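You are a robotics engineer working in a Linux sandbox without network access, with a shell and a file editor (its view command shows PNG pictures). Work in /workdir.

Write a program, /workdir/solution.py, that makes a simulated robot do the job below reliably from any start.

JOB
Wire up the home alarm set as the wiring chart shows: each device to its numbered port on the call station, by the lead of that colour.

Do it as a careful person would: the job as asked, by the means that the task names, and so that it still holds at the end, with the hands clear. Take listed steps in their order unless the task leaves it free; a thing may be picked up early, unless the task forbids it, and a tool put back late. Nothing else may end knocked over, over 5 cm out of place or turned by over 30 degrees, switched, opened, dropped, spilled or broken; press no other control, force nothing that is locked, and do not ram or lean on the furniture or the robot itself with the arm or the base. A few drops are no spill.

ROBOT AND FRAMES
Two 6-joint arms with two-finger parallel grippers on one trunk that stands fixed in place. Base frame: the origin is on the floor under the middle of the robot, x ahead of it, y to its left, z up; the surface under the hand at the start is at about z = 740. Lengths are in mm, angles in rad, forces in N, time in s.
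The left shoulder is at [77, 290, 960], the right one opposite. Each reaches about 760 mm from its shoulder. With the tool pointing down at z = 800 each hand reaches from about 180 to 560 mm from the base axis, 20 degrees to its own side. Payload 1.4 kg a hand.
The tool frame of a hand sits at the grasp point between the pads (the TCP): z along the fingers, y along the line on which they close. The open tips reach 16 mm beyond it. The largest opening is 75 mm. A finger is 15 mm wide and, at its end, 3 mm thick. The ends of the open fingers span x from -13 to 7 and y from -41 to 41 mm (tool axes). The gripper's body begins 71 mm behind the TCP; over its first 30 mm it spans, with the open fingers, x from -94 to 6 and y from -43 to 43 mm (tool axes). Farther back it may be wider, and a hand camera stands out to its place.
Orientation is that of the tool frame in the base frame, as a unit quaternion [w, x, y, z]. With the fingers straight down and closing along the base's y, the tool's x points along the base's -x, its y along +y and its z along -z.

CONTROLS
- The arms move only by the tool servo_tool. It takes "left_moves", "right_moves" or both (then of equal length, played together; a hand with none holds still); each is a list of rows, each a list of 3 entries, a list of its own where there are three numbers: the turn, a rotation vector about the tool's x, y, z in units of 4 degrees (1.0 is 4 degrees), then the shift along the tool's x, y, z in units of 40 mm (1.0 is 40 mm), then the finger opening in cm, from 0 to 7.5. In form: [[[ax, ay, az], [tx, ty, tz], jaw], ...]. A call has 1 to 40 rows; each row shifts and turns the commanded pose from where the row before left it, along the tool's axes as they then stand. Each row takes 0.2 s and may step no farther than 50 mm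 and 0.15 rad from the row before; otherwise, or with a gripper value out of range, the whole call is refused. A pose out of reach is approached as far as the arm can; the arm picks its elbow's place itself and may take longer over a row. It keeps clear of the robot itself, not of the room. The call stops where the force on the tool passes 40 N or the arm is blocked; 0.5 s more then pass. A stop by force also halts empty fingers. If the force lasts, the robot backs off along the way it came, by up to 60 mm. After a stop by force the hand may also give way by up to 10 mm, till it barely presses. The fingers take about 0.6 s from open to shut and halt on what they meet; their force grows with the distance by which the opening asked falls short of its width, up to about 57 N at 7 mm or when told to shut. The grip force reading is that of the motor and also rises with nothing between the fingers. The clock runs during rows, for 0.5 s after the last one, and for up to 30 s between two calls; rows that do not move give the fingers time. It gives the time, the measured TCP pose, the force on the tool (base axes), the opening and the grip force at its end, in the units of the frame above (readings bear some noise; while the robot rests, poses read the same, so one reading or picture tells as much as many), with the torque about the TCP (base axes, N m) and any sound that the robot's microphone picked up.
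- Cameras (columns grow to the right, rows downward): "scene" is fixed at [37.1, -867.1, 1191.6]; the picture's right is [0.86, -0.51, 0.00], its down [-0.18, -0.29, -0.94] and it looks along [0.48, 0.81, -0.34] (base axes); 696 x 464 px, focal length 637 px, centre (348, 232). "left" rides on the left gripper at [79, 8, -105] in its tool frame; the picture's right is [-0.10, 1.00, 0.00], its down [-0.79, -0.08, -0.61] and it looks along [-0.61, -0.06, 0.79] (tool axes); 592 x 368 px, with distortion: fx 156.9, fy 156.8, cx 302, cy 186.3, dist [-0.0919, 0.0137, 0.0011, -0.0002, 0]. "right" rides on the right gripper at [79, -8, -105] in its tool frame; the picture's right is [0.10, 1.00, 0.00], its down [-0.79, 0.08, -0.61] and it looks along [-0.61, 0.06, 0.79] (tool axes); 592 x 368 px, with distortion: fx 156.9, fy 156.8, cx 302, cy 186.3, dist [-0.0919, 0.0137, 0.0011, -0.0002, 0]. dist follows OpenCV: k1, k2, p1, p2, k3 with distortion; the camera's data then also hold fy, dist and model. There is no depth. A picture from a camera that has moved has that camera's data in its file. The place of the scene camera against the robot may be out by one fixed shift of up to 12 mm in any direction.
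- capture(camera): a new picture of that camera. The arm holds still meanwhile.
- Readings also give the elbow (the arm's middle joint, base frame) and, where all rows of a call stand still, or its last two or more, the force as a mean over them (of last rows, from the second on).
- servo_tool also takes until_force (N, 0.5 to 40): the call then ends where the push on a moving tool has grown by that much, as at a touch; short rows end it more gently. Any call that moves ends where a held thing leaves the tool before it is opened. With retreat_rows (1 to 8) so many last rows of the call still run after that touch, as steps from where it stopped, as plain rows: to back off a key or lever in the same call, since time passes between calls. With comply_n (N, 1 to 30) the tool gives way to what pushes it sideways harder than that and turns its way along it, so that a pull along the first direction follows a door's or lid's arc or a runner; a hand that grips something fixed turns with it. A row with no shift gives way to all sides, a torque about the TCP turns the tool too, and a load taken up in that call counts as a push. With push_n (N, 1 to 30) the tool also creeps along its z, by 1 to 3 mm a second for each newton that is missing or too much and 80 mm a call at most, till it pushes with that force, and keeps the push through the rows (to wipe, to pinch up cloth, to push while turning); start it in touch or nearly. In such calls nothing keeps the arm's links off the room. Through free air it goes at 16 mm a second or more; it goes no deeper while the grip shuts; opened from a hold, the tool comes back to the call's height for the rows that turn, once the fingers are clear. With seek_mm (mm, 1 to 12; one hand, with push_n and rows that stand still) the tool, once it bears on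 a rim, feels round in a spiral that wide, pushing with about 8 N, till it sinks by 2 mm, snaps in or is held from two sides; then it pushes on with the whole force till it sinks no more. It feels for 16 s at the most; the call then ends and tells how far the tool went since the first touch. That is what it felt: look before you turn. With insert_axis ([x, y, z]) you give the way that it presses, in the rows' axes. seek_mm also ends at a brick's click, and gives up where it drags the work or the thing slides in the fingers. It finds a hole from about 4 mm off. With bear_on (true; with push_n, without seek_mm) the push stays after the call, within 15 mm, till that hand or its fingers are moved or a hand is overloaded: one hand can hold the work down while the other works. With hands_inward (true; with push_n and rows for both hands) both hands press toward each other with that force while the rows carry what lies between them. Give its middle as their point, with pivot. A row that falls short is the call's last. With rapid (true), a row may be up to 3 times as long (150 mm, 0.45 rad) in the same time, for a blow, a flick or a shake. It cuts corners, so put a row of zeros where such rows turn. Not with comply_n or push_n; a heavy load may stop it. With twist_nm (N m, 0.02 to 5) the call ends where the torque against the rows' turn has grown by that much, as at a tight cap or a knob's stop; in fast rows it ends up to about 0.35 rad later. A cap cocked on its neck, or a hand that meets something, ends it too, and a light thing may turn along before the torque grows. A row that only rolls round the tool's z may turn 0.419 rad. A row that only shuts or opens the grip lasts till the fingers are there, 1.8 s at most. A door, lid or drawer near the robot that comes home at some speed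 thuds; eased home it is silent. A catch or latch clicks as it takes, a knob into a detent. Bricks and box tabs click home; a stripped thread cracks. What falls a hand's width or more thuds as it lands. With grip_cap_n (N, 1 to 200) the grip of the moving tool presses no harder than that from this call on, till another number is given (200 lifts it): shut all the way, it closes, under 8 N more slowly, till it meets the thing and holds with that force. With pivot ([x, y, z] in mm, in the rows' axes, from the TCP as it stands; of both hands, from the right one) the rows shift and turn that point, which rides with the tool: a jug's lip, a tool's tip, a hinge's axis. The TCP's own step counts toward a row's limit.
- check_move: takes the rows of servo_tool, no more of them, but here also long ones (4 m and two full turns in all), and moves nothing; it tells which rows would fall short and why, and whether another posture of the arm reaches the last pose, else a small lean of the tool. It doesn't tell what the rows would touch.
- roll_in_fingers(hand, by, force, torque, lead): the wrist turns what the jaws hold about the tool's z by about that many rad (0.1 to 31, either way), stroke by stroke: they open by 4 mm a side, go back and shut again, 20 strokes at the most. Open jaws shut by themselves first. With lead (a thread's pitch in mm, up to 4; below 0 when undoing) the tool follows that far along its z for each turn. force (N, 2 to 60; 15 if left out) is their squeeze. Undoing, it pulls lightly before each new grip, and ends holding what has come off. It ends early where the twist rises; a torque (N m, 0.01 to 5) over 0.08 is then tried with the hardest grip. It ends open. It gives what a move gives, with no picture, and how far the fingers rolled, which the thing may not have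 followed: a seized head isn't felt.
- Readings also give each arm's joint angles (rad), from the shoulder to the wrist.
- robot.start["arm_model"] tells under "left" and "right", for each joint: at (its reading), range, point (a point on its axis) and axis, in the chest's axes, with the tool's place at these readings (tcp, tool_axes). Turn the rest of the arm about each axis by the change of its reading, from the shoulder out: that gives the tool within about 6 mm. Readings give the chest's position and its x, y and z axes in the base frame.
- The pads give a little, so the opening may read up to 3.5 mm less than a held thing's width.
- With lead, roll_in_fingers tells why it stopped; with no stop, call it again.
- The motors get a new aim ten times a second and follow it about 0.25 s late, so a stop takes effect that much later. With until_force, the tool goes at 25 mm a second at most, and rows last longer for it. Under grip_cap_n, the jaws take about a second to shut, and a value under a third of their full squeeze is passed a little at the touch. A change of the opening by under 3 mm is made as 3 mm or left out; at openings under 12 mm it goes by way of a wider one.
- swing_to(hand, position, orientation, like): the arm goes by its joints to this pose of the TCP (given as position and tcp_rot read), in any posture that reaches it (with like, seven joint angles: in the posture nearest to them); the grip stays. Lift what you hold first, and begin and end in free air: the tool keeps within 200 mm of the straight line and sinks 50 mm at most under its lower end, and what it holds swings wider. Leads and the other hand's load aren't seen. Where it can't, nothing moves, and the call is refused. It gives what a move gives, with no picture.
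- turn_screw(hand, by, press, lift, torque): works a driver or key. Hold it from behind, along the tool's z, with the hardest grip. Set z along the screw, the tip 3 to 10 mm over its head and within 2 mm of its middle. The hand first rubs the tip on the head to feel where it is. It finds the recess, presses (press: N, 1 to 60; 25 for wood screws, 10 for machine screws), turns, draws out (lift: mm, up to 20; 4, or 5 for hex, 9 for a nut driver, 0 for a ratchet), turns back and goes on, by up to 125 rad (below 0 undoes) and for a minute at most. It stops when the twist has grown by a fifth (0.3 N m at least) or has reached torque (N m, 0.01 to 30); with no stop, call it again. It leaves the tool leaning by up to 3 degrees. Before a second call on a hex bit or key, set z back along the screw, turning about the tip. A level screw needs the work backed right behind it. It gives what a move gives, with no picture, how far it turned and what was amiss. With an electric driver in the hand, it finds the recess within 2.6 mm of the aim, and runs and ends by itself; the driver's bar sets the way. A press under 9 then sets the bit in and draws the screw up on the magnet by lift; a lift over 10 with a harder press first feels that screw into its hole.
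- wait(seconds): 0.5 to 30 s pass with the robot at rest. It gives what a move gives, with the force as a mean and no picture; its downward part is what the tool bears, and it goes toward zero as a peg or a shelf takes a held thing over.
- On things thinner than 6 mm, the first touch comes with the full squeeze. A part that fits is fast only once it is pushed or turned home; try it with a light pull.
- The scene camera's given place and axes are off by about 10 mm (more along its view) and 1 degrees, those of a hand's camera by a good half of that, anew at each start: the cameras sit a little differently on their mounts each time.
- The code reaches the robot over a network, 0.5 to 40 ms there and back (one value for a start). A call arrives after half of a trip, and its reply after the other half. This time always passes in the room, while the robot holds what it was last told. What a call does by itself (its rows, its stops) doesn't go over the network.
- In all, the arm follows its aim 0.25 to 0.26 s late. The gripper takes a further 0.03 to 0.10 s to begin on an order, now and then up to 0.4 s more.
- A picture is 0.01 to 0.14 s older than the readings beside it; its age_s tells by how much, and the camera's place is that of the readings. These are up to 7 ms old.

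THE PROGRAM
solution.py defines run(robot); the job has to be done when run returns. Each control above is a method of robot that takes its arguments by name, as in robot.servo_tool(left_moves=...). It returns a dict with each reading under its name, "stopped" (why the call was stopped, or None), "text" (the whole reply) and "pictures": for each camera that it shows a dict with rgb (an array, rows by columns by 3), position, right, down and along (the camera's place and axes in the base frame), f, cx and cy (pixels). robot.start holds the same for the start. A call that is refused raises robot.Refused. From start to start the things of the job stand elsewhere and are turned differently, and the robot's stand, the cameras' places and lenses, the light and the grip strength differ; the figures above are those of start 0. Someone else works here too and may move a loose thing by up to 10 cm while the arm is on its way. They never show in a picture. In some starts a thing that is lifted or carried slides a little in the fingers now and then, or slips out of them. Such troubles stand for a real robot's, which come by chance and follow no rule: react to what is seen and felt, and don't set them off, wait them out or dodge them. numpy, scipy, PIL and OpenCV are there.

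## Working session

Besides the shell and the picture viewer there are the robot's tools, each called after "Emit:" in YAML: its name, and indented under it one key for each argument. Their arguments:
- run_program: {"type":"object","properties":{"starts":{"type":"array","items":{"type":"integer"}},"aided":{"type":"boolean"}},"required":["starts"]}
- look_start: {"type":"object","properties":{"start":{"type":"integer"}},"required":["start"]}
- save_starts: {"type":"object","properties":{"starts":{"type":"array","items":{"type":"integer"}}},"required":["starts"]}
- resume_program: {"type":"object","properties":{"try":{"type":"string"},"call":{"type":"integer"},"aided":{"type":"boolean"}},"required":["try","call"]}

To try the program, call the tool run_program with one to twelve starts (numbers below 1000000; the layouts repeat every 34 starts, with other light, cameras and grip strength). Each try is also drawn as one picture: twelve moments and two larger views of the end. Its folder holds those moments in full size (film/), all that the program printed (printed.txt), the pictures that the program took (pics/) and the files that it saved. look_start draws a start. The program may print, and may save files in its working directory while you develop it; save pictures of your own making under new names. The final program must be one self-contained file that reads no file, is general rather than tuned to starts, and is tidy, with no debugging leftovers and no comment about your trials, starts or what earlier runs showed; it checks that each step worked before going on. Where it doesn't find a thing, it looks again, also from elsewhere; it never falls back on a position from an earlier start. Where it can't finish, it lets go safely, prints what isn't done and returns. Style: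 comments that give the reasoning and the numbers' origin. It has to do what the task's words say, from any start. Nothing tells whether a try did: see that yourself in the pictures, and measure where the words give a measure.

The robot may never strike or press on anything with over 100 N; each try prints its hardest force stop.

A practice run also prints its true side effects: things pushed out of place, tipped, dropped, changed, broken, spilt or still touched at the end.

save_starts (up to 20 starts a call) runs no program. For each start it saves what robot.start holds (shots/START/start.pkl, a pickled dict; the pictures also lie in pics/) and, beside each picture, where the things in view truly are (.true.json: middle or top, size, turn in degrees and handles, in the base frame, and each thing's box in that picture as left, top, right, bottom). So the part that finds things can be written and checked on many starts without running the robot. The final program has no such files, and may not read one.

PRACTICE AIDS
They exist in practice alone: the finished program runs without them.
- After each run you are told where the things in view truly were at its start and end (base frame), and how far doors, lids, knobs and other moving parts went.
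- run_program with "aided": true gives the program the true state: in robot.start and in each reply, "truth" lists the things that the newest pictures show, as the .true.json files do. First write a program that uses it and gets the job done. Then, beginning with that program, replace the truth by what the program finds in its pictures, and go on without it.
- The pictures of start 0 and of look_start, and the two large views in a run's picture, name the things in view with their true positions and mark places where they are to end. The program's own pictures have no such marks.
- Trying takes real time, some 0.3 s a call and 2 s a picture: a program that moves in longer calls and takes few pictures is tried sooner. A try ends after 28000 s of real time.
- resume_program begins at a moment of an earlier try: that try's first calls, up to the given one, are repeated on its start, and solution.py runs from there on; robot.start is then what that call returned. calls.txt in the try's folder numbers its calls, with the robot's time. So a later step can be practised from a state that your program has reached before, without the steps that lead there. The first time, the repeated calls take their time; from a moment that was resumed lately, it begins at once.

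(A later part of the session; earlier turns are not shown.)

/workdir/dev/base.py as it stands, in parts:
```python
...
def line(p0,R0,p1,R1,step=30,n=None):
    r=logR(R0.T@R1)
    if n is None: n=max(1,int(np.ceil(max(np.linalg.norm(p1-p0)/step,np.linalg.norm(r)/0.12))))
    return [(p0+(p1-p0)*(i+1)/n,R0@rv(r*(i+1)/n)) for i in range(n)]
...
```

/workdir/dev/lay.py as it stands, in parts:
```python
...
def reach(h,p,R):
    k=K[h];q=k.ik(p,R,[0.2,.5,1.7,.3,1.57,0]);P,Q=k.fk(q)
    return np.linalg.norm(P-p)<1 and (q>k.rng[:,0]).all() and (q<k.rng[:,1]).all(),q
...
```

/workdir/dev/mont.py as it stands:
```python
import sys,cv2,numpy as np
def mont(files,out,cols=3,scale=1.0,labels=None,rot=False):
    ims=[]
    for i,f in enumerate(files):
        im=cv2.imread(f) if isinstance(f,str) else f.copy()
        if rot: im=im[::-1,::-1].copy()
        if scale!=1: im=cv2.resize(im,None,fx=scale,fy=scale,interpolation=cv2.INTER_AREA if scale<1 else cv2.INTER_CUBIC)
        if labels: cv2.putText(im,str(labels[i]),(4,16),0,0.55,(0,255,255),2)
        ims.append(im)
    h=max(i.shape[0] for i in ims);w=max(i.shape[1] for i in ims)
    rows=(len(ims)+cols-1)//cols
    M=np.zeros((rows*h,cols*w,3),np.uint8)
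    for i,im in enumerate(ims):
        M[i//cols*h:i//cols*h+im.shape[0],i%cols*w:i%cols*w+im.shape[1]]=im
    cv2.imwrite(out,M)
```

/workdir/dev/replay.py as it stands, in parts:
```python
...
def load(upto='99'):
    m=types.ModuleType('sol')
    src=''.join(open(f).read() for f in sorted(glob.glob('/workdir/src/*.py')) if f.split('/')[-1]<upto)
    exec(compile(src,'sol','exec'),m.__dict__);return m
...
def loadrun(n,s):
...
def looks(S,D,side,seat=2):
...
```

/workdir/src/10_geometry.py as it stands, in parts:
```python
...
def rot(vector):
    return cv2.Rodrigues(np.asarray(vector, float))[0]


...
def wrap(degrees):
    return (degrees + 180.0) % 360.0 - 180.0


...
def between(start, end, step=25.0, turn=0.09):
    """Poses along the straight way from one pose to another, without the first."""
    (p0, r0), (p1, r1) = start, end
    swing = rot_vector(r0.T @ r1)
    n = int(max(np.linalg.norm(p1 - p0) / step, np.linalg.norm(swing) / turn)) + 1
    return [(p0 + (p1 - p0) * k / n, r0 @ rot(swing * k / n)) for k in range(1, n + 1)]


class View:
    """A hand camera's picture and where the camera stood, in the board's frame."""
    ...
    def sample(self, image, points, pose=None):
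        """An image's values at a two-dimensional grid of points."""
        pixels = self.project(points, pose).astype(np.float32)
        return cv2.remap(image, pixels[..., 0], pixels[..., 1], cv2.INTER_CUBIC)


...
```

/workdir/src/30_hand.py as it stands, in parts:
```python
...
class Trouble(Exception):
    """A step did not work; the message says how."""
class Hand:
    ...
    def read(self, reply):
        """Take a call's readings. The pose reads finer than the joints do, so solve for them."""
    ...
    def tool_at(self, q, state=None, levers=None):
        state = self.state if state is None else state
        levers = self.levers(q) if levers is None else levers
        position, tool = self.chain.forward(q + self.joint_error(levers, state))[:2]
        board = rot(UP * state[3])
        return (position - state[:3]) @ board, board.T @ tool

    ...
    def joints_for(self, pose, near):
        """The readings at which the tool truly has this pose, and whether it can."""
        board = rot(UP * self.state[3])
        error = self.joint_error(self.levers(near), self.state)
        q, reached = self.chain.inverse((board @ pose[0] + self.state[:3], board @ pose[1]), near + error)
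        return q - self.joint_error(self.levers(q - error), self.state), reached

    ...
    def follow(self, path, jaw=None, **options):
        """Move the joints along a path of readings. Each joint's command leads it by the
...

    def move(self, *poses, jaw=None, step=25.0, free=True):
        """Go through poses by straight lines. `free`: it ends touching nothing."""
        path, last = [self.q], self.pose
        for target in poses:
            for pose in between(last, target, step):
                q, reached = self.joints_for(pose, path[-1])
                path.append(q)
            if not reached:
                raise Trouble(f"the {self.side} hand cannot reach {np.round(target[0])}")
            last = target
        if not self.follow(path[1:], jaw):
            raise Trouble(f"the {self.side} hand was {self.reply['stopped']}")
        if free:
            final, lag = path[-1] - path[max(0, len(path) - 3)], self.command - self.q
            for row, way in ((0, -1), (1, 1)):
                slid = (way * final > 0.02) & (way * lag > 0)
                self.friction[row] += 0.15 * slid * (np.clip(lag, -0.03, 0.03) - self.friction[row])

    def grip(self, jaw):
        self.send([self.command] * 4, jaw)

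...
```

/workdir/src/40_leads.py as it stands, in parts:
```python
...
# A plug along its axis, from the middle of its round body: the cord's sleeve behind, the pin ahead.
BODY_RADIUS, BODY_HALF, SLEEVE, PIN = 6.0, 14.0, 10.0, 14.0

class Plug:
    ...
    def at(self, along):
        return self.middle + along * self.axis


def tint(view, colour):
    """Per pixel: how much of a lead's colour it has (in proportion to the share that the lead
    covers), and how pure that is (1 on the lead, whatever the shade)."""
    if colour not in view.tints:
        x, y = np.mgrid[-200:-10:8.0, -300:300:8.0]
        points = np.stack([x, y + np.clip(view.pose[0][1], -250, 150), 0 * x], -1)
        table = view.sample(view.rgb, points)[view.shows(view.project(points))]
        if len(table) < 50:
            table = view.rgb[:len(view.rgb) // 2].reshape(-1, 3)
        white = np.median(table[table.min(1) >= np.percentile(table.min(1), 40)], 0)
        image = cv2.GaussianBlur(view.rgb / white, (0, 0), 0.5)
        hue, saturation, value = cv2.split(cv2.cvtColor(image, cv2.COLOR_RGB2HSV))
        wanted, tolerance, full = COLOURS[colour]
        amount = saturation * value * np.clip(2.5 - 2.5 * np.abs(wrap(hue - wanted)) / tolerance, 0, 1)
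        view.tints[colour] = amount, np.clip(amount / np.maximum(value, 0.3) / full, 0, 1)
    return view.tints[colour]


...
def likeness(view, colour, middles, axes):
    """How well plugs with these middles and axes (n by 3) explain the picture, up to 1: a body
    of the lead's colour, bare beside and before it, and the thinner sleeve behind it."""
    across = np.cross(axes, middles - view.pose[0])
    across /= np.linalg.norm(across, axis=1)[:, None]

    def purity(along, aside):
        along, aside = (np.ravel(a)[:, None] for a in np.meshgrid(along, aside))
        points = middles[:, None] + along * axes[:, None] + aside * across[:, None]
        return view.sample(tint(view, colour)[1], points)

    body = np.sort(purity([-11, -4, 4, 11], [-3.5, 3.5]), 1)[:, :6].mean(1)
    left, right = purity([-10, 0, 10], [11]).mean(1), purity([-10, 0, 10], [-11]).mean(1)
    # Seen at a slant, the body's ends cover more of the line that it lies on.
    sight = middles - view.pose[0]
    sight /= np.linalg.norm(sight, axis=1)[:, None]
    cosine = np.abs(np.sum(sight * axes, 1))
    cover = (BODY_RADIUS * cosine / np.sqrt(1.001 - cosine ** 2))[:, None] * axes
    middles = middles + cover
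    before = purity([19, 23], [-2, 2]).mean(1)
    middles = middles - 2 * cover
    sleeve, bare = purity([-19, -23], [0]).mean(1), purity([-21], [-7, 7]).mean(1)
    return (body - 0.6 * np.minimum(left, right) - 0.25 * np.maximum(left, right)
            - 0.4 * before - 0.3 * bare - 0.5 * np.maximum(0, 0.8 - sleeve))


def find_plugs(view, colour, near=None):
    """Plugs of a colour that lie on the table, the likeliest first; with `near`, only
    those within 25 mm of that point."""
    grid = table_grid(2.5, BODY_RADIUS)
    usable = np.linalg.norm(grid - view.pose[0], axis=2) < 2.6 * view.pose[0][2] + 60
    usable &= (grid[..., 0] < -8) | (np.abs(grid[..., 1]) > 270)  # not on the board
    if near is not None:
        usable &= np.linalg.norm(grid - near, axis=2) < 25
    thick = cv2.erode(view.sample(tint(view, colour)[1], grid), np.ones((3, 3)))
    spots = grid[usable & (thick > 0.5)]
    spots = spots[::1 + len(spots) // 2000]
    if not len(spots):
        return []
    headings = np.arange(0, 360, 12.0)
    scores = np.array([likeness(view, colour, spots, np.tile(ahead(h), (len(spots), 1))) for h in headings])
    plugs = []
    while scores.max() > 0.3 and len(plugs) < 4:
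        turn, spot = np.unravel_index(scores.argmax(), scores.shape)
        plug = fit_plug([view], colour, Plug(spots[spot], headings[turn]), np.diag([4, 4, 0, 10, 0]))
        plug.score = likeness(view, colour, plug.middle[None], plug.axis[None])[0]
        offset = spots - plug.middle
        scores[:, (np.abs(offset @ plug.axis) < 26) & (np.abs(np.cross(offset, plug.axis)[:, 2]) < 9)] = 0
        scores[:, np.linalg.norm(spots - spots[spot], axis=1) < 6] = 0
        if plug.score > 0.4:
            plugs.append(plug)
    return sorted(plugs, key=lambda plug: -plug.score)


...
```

View /workdir/view/m.png

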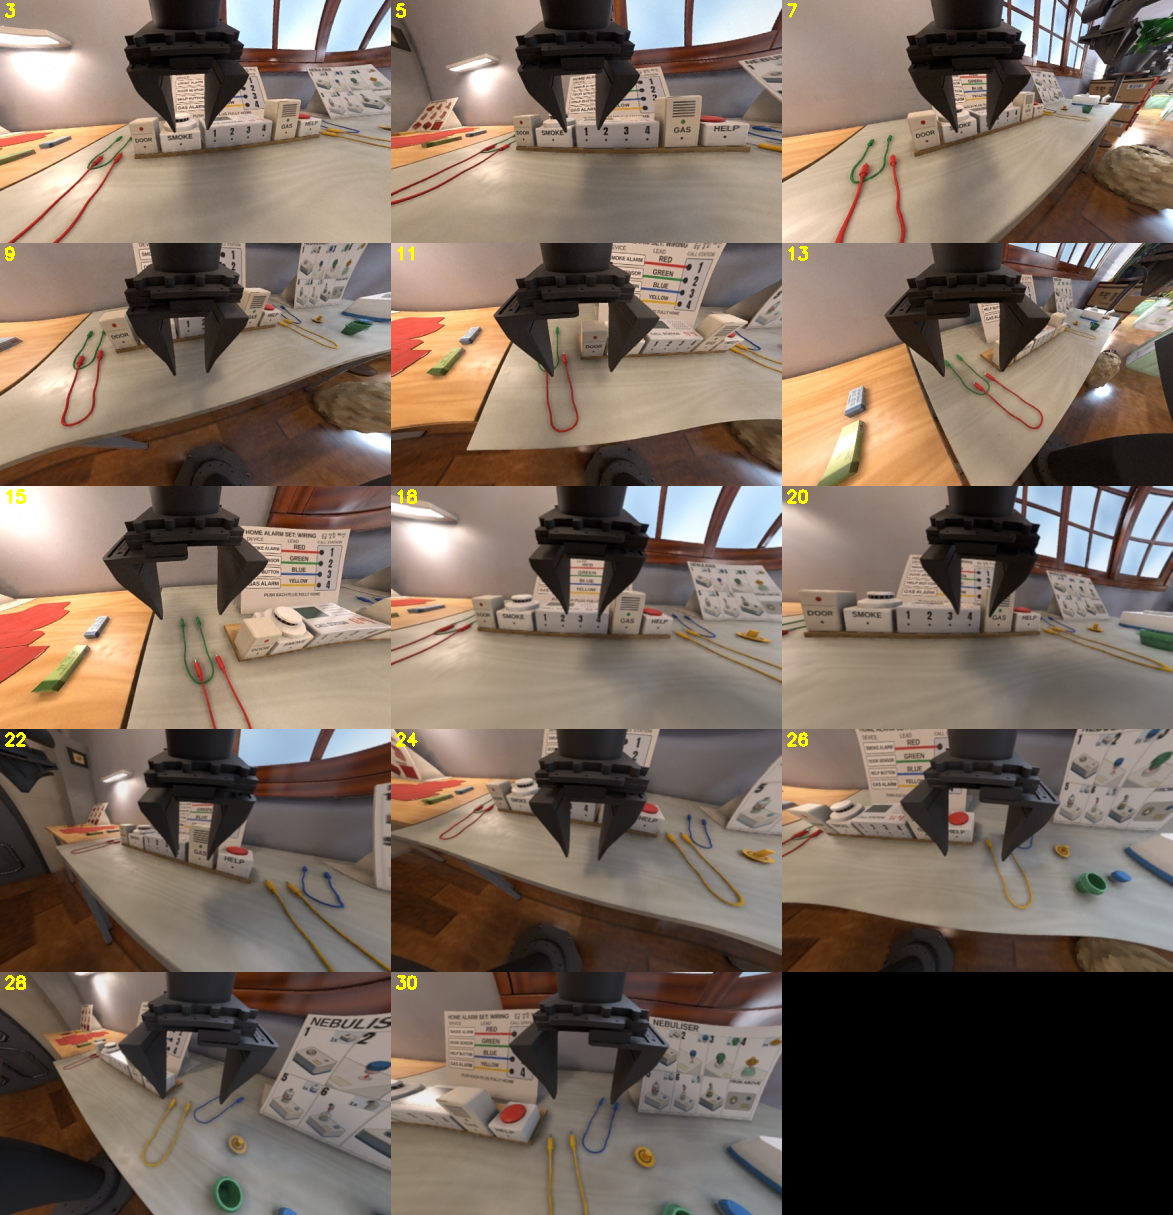

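```bash
cd /workdir && cat > src/25_room.py <<'E'


# ------------------------------------------------------------------ what the hands keep clear of

# Blocks on the table, as x from, x to, y from, y to and height.
BLOCKS = np.array([
    [0, 115, 207, 270, 96], [0, 115, 98, 207, 100], [0, 115, -98, 98, 74],  # door, smoke, station
    [0, 115, -178, -98, 123], [0, 115, -270, -178, 76],  # gas, help with its button
    [105, 400, -345, 345, 90], [145, 400, -345, 345, 270],  # wherever the leaning chart may stand
    [-140, 400, -900, -505, 42], [140, 400, -900, -545, 270],  # the nebuliser's parts and chart
    [-300, 400, 560, 900, 40],  # things on the next table
], float)
LANE = -85.0  # x at which a hand passes before the board and the plugs in it


def gripper_points(jaw):
    """Points on the outline of the fingers, the body and the camera, in the tool's frame."""
    half = jaw / 2
    outline = np.array([[-94, 43, -101], [-94, 43, -50], [-58, half + 28, -38], [-34, half + 18, -19],
                        [-5, half + 3, 16], [7, half + 3, 16], [7, half + 33, -50], [7, 43, -101],
                        [70, 22, -91], [93, 22, -91], [93, 22, -119]])
    edge = np.vstack([np.linspace(a, b, 5) for a, b in zip(outline, outline[1:])])
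    return np.vstack([edge * [1, side, 1] for side in (-1, 0, 1)])


def clearance(pose, jaw, blocks=BLOCKS):
    """The distance between the gripper and the nearest block."""
    points = (pose[0] + gripper_points(jaw) @ pose[1].T)[:, None]
    low = np.c_[blocks[:, 0], blocks[:, 2], np.full(len(blocks), -100.0)]
    outside = np.maximum(np.maximum(low - points, points - blocks[:, [1, 3, 4]]), 0)
    return np.linalg.norm(outside, axis=2).min()
E
python - <<'E'
import re
p='/workdir/src/30_hand.py';s=open(p).read()
a=s.index('    def move(self');b=s.index('    def grip(self')
s=s[:a]+'''    def plan(self, poses, step):
        """Readings along straight lines through poses; None if one of them is out of reach."""
        path, last = [self.q], self.pose
        for target in poses:
            for pose in between(last, target, step):
                q, reached = self.joints_for(pose, path[-1])
                path.append(q)
            if not reached:
                return None
            last = target
        return path

    def move(self, *poses, jaw=None, step=25.0, free=True):
        """Go through poses by straight lines. `free`: it ends touching nothing."""
        path = self.plan(poses, step)
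        if path is None:
            raise Trouble(f"the {self.side} hand cannot reach {np.round(poses[-1][0])}")
        if not self.follow(path[1:], jaw):
            raise Trouble(f"the {self.side} hand was {self.reply['stopped']}")
        if free:
            final, lag = path[-1] - path[max(0, len(path) - 3)], self.command - self.q
            for row, way in ((0, -1), (1, 1)):
                slid = (way * final > 0.02) & (way * lag > 0)
                self.friction[row] += 0.15 * slid * (np.clip(lag, -0.03, 0.03) - self.friction[row])

    def travel(self, target, *beyond, jaw=None, step=30.0):
        """Go to a pose by the first way that is clear: straight, along the lane, or over the top.
        The poses `beyond` it are added unchecked."""
        start, opening = self.pose, max(self.width, jaw or 0)
        room = min(15, clearance(start, opening) - 2, clearance(target, opening) - 2)
        for x, z in ((np.inf, 0), (LANE, 0), (np.inf, 160), (LANE, 160)):
            way = [(np.array([min(p[0], x), p[1], max(p[2], z)]), tool) for p, tool in (start, target)]
            way = [pose for pose, end in zip(way, (start, target)) if np.any(pose[0] != end[0])] + [target]
            path = self.plan(way, 20.0)
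            if path and all(clearance(self.tool_at(q), opening) > max(room, 0) for q in path[1:]):
                return self.move(*way, *beyond, jaw=jaw, step=step)
        raise Trouble(f"the {self.side} hand has no clear way to {np.round(target[0])}")

    def can_hold(self, pose, jaw):
        """Whether a pose is clear of things and in reach, with 15 mm to spare for corrections."""
        shifted = [(pose[0] + shift, pose[1]) for shift in ([15, 0, 0], [-15, 0, 45])]
        return clearance(pose, jaw) > 8 and all(self.joints_for(p, self.q)[1] for p in shifted)

    def shift(self, by, **options):
        position, tool = self.pose
        self.move((position + by, tool), **options)

'''+s[b:]
open(p,'w').write(s)
E
cat >> src/40_leads.py <<'E'


def purity_at(views, colour, points):
    """The purest that a colour shows at a grid of points in any of the views."""
    return np.max([view.sample(tint(view, colour)[1], points) for view in views], 0)


def trace_cord(views, colour, plug):
    """Points 5 mm apart from the plug's middle along its cord, as far as that shows and to the
    lead's middle at most. A beam search keeps the ways with most colour and least bending."""
    paths = np.array([[plug.at(-along) for along in range(0, 30, 5)]])
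    paths[0, -1, 2] = CORD_RADIUS
    headings, scores = np.radians([plug.heading + 180]), np.zeros(1)
    turns = np.radians([-24, -14, -6, 0, 6, 14, 24])
    for _ in range(32):
        angles = headings[:, None] + turns
        points = paths[:, -1:] + 5 * np.stack([np.cos(angles), np.sin(angles), 0 * angles], -1)
        totals = (scores[:, None] + purity_at(views, colour, points) - 2 * turns ** 2).ravel()
        points, angles, order = points.reshape(-1, 3), angles.ravel(), np.argsort(-totals)
        alike = np.rint(np.c_[points[order, :2] / 1.5, angles[order] / 0.15])
        kept = order[np.sort(np.unique(alike, axis=0, return_index=True)[1])[:150]]
        paths = np.concatenate([paths[kept // len(turns)], points[kept, None]], 1)
        headings, scores = angles[kept], totals[kept]
    shown = np.cumsum(purity_at(views, colour, paths[:1])[0] - 0.25)
    return paths[0, :shown.argmax() + 1]
E
sed -i 's/^BODY_RADIUS, BODY_HALF, SLEEVE, PIN = 6.0, 14.0, 10.0, 14.0/BODY_RADIUS, BODY_HALF, SLEEVE, PIN, CORD_RADIUS = 6.0, 14.0, 10.0, 14.0, 2.0/' src/40_leads.py
cat > dev/t_cord.py <<'E'
import sys;sys.path.insert(0,'dev')
from replay import *
from mont import mont
S=load('45');ims=[]
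CV={'red':(0,0,255),'green':(0,200,0),'blue':(255,0,0),'yellow':(0,220,255)}
for a in sys.argv[1:]:
    n,s=map(int,a.split(':'));D=loadrun(n,s)
    for side,cols,sg in (('left',('red','green'),1),('right',('yellow','blue'),-1)):
        V=[v for H,v in looks(S,D,side)];V=[V[4],V[6]]
        x,y=np.mgrid[330:-260:-2.0,sg*370+180:sg*370-180:-2.0];g=np.stack([x,y,0*x+3],-1)
        im=np.where((x<0)[...,None],V[0].sample(V[0].rgb,g),V[1].sample(V[1].rgb,g))
        im=np.uint8(np.clip(im,0,255))[...,::-1].copy()
        px=lambda p:(int((sg*370+180-p[1])/2),int((330-p[0])/2))
        for c in cols:
            t=time.time()
            for k,v in enumerate(V):
                for p in S.find_plugs(v,c):
                    cord=S.trace_cord(V,c,p)
                    print(s,c,k,p.middle[:2].round(),round(p.heading),round(p.score,2),len(cord),end=' | ')
                    for q in cord[::2]: cv2.circle(im,px(q),0,(255,255,255) if k else (0,0,0),-1)
                    cv2.line(im,px(p.at(0)),px(p.at(28)),(255,0,255),1)
            print(round(time.time()-t,1))
        ims.append(im)
mont(ims,'view/m.png',8)
E
python dev/t_cord.py 12:0 12:1 13:2 12:4 12:8 12:10 12:11 13:17
```

```text
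0 red 0 [-93. 252.] -19 0.9 38 | 0 red 0 [-76. 301.] -19 0.87 38 | 0 red 1 [-75. 301.] -20 0.97 38 | 0 red 1 [-91. 252.] -19 0.8 38 | 0.2
0 green 1 [ 88. 355.] 32 0.58 38 | 0 green 1 [115. 312.] 33 0.53 38 | 0.2
0 yellow 0 [ -85. -265.] -15 0.9 38 | 0 yellow 0 [ -71. -216.] -15 0.82 38 | 0 yellow 1 [ -71. -215.] -16 1.0 38 | 0 yellow 1 [ -85. -265.] -15 0.84 38 | 0.4
0 blue 1 [ 140. -407.] 9 0.69 38 | 0 blue 1 [ 148. -458.] 10 0.61 38 | 0.3
1 red 0 [-102.  341.] -1 0.93 27 | 1 red 0 [-103.  290.] 0 0.92 27 | 0.1
0.1
1 yellow 0 [ -66. -287.] 15 0.95 38 | 1 yellow 0 [ -53. -337.] 15 0.92 38 | 1 yellow 1 [ -53. -336.] 14 1.0 38 | 1 yellow 1 [ -66. -286.] 14 1.0 38 | 0.5
1 blue 0 [  93. -370.] -19 0.94 38 | 1 blue 1 [  93. -369.] -20 0.83 38 | 1 blue 1 [  75. -418.] -20 0.76 38 | 0.2
2 red 0 [  3. 317.] 9 0.9 38 | 2 red 1 [ -5. 367.] 10 0.98 38 | 2 red 1 [  4. 316.] 9 0.97 38 | 0.2
2 green 0 [139. 346.] 4 0.62 37 | 2 green 1 [141. 345.] 3 0.69 37 | 2 green 1 [138. 397.] 3 0.68 37 | 0.2
2 yellow 0 [   7. -316.] 17 0.58 38 | 2 yellow 1 [   8. -315.] 16 1.01 38 | 2 yellow 1 [  23. -364.] 16 0.97 38 | 0.4
2 blue 1 [ 175. -442.] -20 0.8 38 | 2 blue 1 [ 157. -490.] -21 0.64 38 | 2 blue 1 [ -71. -651.] 96 0.54 38 | 0.2
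4 red 0 [111. 301.] -31 0.84 38 | 4 red 0 [134. 344.] -29 0.55 38 | 4 red 1 [110. 301.] -32 0.93 38 | 0.2
4 green 1 [185. 404.] 20 0.65 38 | 4 green 1 [205. 356.] 20 0.62 38 | 0.1
4 yellow 0 [ -95. -374.] 6 0.98 32 | 4 yellow 0 [-101. -323.] 7 0.94 31 | 0.3
4 blue 0 [ 161. -363.] -35 0.75 38 | 4 blue 0 [ 190. -320.] -33 0.7 38 | 4 blue 1 [ 162. -363.] -36 0.8 38 | 4 blue 1 [ 192. -321.] -33 0.74 38 | 0.3
8 red 1 [ 87. 320.] -11 0.54 38 | 0.1
8 green 1 [190. 435.] 37 0.42 33 | 0.1
8 yellow 1 [ 143. -359.] -1 0.88 38 | 8 yellow 1 [ 142. -309.] -2 0.83 38 | 0.2
8 blue 1 [ 151. -411.] 2 0.93 38 | 8 blue 1 [ 152. -463.] 1 0.77 38 | 0.3
10 red 0 [ -6. 302.] -6 0.92 38 | 10 red 1 [ -5. 301.] -7 0.97 38 | 10 red 1 [ -0. 353.] -6 0.95 38 | 0.2
10 green 0 [ 87. 366.] 152 0.42 7 | 10 green 1 [ 94. 360.] -30 0.91 38 | 10 green 1 [120. 406.] -29 0.82 38 | 0.2
10 yellow 0 [  97. -350.] 20 0.82 38 | 10 yellow 0 [  80. -302.] 21 0.81 38 | 10 yellow 1 [  80. -300.] 21 0.95 38 | 10 yellow 1 [  98. -349.] 21 0.89 38 | 0.6
10 blue 1 [ 197. -317.] 1 0.66 38 | 0.2
11 red 0 [ -7. 314.] -1 0.91 38 | 11 red 1 [ -7. 314.] -1 0.98 38 | 11 red 1 [ -7. 366.] -1 0.97 38 | 0.2
11 green 0 [ -1. 410.] -11 0.83 38 | 11 green 0 [  9. 461.] -11 0.8 38 | 11 green 1 [ -1. 410.] -11 0.86 38 | 11 green 1 [ 10. 460.] -12 0.84 38 | 0.2
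11 yellow 0 [ -66. -339.] -2 1.0 38 | 11 yellow 0 [ -65. -285.] -3 0.99 38 | 11 yellow 1 [ -64. -284.] -3 1.0 38 | 11 yellow 1 [ -65. -339.] -3 1.0 38 | 0.6
11 blue 0 [  69. -353.] 12 0.7 38 | 11 blue 0 [  58. -302.] 13 0.69 38 | 11 blue 1 [  58. -302.] 11 0.77 38 | 11 blue 1 [  68. -353.] 12 0.76 38 | 0.3
17 red 0 [-30. 315.] -37 0.76 38 | 17 red 1 [-31. 314.] -37 0.95 38 | 17 red 1 [  3. 356.] -37 0.94 38 | 0.2
17 green 1 [153. 398.] 4 0.53 38 | 17 green 1 [155. 346.] 4 0.45 38 | 0.2
17 yellow 0 [ -60. -348.] -15 1.0 38 | 17 yellow 0 [ -47. -298.] -15 0.93 38 | 17 yellow 1 [ -47. -297.] -15 0.98 38 | 17 yellow 1 [ -60. -347.] -15 0.96 38 | 0.5
17 blue 1 [ 205. -431.] -10 0.76 38 | 17 blue 1 [ 215. -381.] -11 0.75 38 | 17 blue 1 [ -69. -644.] 93 0.52 38 | 0.3
```

View /workdir/view/m.png

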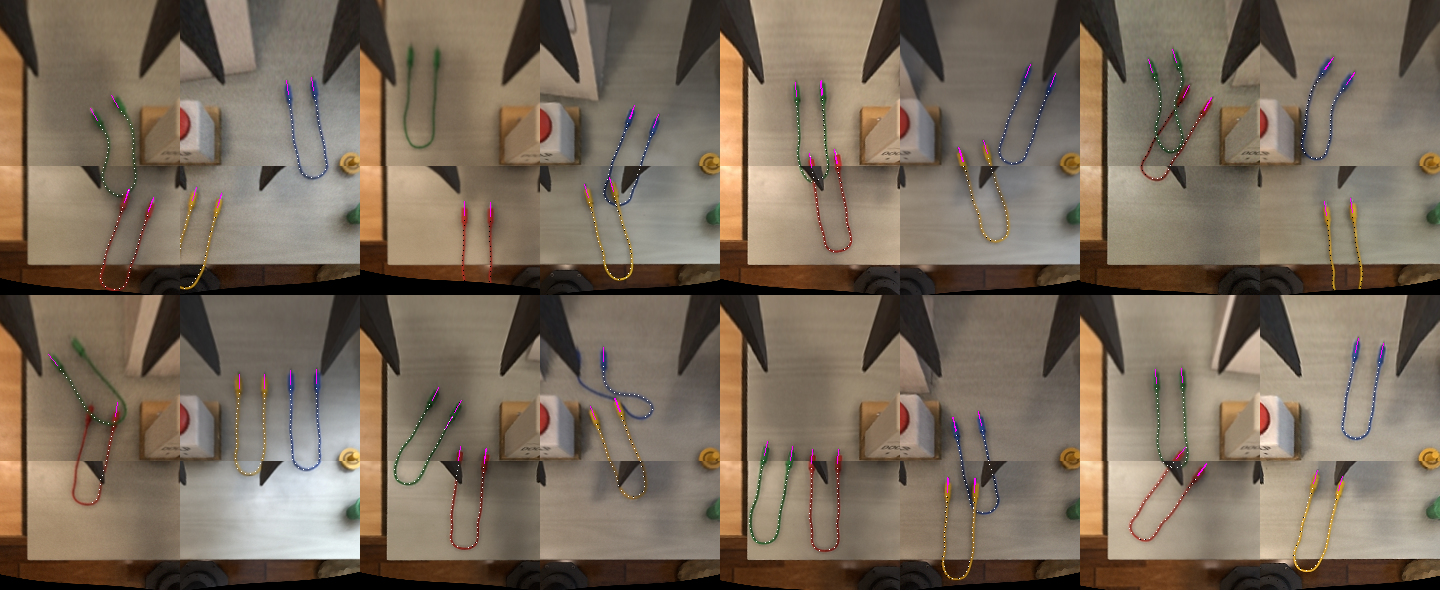

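```bash
cd /workdir && cat > dev/t_pur.py <<'E'
import sys;sys.path.insert(0,'dev')
from replay import *
from mont import mont
S=load('45');ims=[]
for n,s,side,c in ((12,1,'left','green'),(12,8,'left','green'),(12,8,'left','red'),(13,17,'left','green'),(12,10,'right','blue')):
    D=loadrun(n,s);v=[v for H,v in looks(S,D,side)][6]
    sg=1 if side=='left' else -1
    x,y=np.mgrid[300:0:-1.0,sg*380+110:sg*380-110:-1.0];g=np.stack([x,y,0*x+5],-1)
    pu=v.sample(S.tint(v,c)[1],g);print(s,c,pu.max(),v.rgb[250:300,250:350].mean((0,1)))
    ims.append(np.vstack([np.uint8(np.clip(v.sample(v.rgb,g),0,255))[...,::-1],cv2.cvtColor(np.uint8(np.clip(pu*255,0,255)),cv2.COLOR_GRAY2BGR)]))
mont(ims,'view/m.png',5)
E
python dev/t_pur.py
```

```text
1 green 0.95784956 [72.9  60.64 52.05]
8 green 0.882046 [55.74 45.6  38.11]
8 red 1.1645554 [55.74 45.6  38.11]
17 green 1.0018353 [42.39 36.84 33.61]
10 blue 1.043903 [47.79 42.71 41.36]
```

View /workdir/view/m.png

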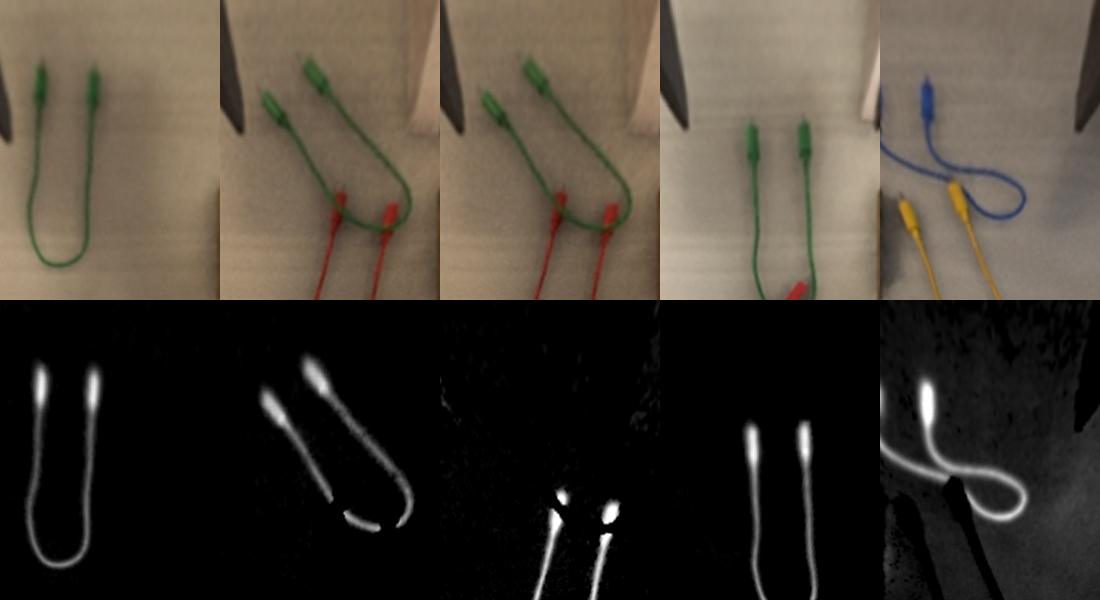

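```bash
cd /workdir && python - <<'E'
p='/workdir/src/40_leads.py';s=open(p).read()
s=s.replace('''        image = cv2.GaussianBlur(view.rgb / white, (0, 0), 0.5)
''','''        # The window's light is bluer than the lamp's, so white may differ by a tenth from place to place.
        local = (cv2.medianBlur(np.uint8(view.rgb), 41) + 1.0) / white
        local = np.clip(local / local.mean(2, keepdims=True), 0.9, 1.1)
        image = cv2.GaussianBlur(np.float32(view.rgb / white / local), (0, 0), 0.5)
''')
s=s.replace("body = np.sort(purity([-11, -4, 4, 11], [-3.5, 3.5]), 1)[:, :6].mean(1)","body = np.sort(purity([-10, -3, 3, 10], [-3, 3]), 1)[:, :7].mean(1)")
s=s.replace("0.5 * np.maximum(0, 0.8 - sleeve))","0.5 * np.maximum(0, 0.75 * body - sleeve))")
s=s.replace("spots = grid[usable & (thick > 0.5)]","spots = grid[usable & (thick > 0.4)]")
s=s.replace("if plug.score > 0.4:","if plug.score > 0.35:")
open(p,'w').write(s)
E
cat > dev/mkviews.py <<'E'
import sys;sys.path.insert(0,'dev')
from replay import *
S=load('45');O=[]
for n,ss in ((12,(0,1,4,5,6,7,8,9,10,11)),(13,(2,3,*range(12,22)))):
  for s in ss:
    D=loadrun(n,s)
    for side in ('left','right'):
        V=[]
        for H,v in looks(S,D,side):V.append(v)
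        B=S.rot(S.UP*H.state[3])
        T={(t['name'],tuple(t['centre'])):t for v in V for t in v.e['r']['truth'] if 'plug' in t['name']}
        T=[(k[0].split()[0],(np.array(k[1])-H.state[:3])@B,t['yaw']+90) for k,t in T.items()]
        O.append((s,side,[dict(rgb=np.uint8(v.rgb),focal=v.focal,centre=v.centre,dist=v.dist,pose=v.pose) for v in V],T))
pickle.dump(O,open('dev/SV.pkl','wb'))
E
python dev/mkviews.py
cat > dev/t_find.py <<'E'
import sys;sys.path.insert(0,'dev')
from replay import *
S=load('45');O=pickle.load(open('dev/SV.pkl','rb'));sc=[]
def mk(d):
    v=S.View.__new__(S.View);v.__dict__.update(d);v.rgb=np.float32(v.rgb);v.tints={};return v
for s,side,V,T in O:
    V=[mk(V[4]),mk(V[-1])]
    for c in (('red','green') if side=='left' else ('yellow','blue')):
        F=[p for v in V for p in S.find_plugs(v,c)];used=set()
        for cc,pos,h in T:
            if cc!=c:continue
            M=[p for p in F if np.linalg.norm(p.middle[:2]-pos[:2])<20 and abs(S.wrap(p.heading-h))<25];used|=set(map(id,M))
            if not M: print('miss',s,c,pos[:2].round())
            else:
                sc.append(max(p.score for p in M))
                if sc[-1]<0.55:print('low',s,c,pos[:2].round(),round(sc[-1],2))
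        for p in F:
            if id(p) not in used: print('false',s,c,p.middle[:2].round(),round(p.heading),round(p.score,2),len(S.trace_cord(V,c,p)))
print(len(sc),np.percentile(sc,[5,25,50]))
E
python dev/t_find.py
```

```text
false 0 blue [ -64. -671.] 26 0.37 4
false 0 blue [ -65. -671.] 28 0.37 4
false 0 blue [ -70. -676.] -61 0.36 6
low 1 green [206. 452.] 0.53
false 1 yellow [  13. -529.] 102 0.46 9
false 1 blue [ -70. -671.] 2 0.4 3
miss 4 red [129. 295.]
false 4 red [110. 301.] -32 0.92 38
false 4 red [109. 302.] -32 0.97 38
false 4 red [136. 343.] -29 0.53 38
miss 4 green [207. 401.]
miss 4 green [224. 352.]
false 4 green [205. 356.] 20 0.76 38
false 4 green [186. 405.] 20 0.74 38
false 4 yellow [   8. -545.] -12 0.4 6
false 4 yellow [  -2. -524.] 57 0.39 5
false 4 yellow [ -84. -372.] -174 0.4 2
false 4 yellow [   5. -532.] -59 0.4 5
false 4 blue [ -74. -672.] 175 0.51 5
false 5 red [-258.  249.] 167 0.42 32
false 5 red [-111.  262.] 163 0.42 4
false 5 blue [ -63. -667.] 41 0.38 5
false 5 blue [ -63. -668.] 35 0.35 5
false 5 blue [ -75. -651.] 100 0.4 38
false 6 yellow [   6. -544.] -11 0.36 6
false 6 yellow [  12. -533.] 49 0.46 6
false 7 yellow [-251. -187.] -94 0.38 6
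false 7 blue [ -63. -667.] 46 0.48 5
false 7 blue [ -68. -672.] 20 0.39 4
false 7 blue [  44. -443.] -25 0.38 38
false 7 blue [ -72. -672.] -16 0.36 3
false 7 blue [ -70. -646.] 96 0.63 38
miss 8 red [ 79. 374.]
false 8 red [ 59. 323.] 172 0.38 9
false 9 yellow [  13. -532.] 58 0.41 7
false 9 blue [ -72. -674.] -85 0.39 9
false 9 blue [ -66. -670.] -139 0.37 3
false 9 blue [ -70. -647.] 94 0.71 38
false 10 green [ 87. 363.] 158 0.61 7
miss 10 yellow [ 106. -304.]
miss 10 yellow [ 125. -353.]
false 10 yellow [  81. -302.] 21 0.89 38
false 10 yellow [  97. -350.] 19 0.69 38
false 10 yellow [  98. -348.] 21 0.99 38
false 10 yellow [  81. -301.] 22 0.97 38
false 10 yellow [  11. -530.] 50 0.45 7
miss 10 blue [ 222. -270.]
miss 10 blue [ 222. -322.]
false 10 blue [ 182. -319.] 1 0.53 38
false 10 blue [ -69. -671.] 19 0.35 4
false 10 blue [ 196. -317.] 1 0.8 38
false 11 yellow [  13. -531.] 67 0.43 7
false 2 yellow [  15. -538.] -86 0.43 6
false 2 yellow [  -2. -540.] 175 0.37 11
false 2 blue [ -71. -650.] 96 0.68 38
false 3 yellow [-239. -192.] 135 0.47 38
false 3 yellow [-211. -151.] -7 0.46 38
false 3 yellow [  12. -531.] 55 0.45 6
false 3 blue [ -74. -651.] -80 0.48 5
false 12 yellow [   8. -539.] -55 0.39 7
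false 12 blue [ 223. -362.] -10 0.66 38
false 12 blue [ -78. -672.] 163 0.43 37
false 12 blue [ -68. -672.] 22 0.38 4
false 13 yellow [-107. -319.] 180 0.35 15
false 13 blue [   0. -392.] -11 0.35 38
false 13 blue [ -78. -652.] 110 0.37 38
false 14 yellow [  -6. -531.] -110 0.39 6
false 15 yellow [  15. -538.] -88 0.41 6
false 15 yellow [   4. -523.] 15 0.35 6
false 15 blue [ -68. -671.] 19 0.39 4
false 15 blue [ -69. -671.] 36 0.38 4
false 15 blue [ -68. -672.] 41 0.37 4
false 15 blue [ -66. -669.] -142 0.36 3
false 16 yellow [   0. -544.] 164 0.51 8
false 16 yellow [  -2. -541.] 179 0.36 6
false 16 yellow [ -10. -530.] -97 0.35 5
miss 16 blue [ 179. -474.]
false 16 blue [ -76. -675.] -179 0.53 38
false 16 blue [ -63. -665.] 63 0.44 38
false 16 blue [ -74. -680.] -121 0.36 11
false 16 blue [ 146. -488.] 28 0.55 38
false 17 yellow [  -6. -527.] -123 0.35 5
false 17 yellow [  -1. -537.] -169 0.39 7
false 17 blue [ -75. -668.] 178 0.47 5
false 17 blue [ 146. -369.] -18 0.4 38
false 17 blue [ -69. -644.] 94 0.64 38
miss 18 green [260. 412.]
low 18 green [256. 360.] 0.36
false 18 green [240. 409.] -4 0.6 38
false 18 green [236. 357.] -4 0.6 38
miss 18 yellow [  83. -327.]
miss 18 yellow [  70. -378.]
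false 18 yellow [  60. -323.] -15 0.87 38
false 18 yellow [  48. -373.] -14 0.99 38
false 18 yellow [  60. -323.] -14 0.95 38
miss 18 blue [ 247. -422.]
miss 18 blue [ 265. -471.]
false 18 blue [ 224. -420.] 21 0.62 38
false 18 blue [ -76. -657.] -71 0.38 5
low 19 green [212. 275.] 0.4
false 19 blue [ 165. -355.] -36 0.38 38
false 19 blue [ -71. -651.] -80 0.58 4
false 20 yellow [  17. -551.] -51 0.4 10
false 20 blue [ -70. -671.] -171 0.43 4
false 20 blue [ -73. -666.] 154 0.43 37
false 20 blue [ -68. -671.] 31 0.41 3
false 20 blue [ -74. -652.] 91 0.49 25
false 20 blue [ -75. -653.] 113 0.45 38
miss 21 green [246. 266.]
false 21 yellow [   7. -544.] -14 0.42 6
false 21 yellow [   4. -520.] 3 0.4 5
false 21 yellow [  12. -529.] 66 0.38 7
miss 21 blue [  91. -363.]
miss 21 blue [ 101. -414.]
false 21 blue [ -66. -668.] -145 0.37 3
false 21 blue [ -67. -670.] 33 0.37 3
false 21 blue [  74. -374.] 10 0.98 38
false 21 blue [  82. -426.] 10 0.98 38
159 [0.65 0.83 0.95]
```

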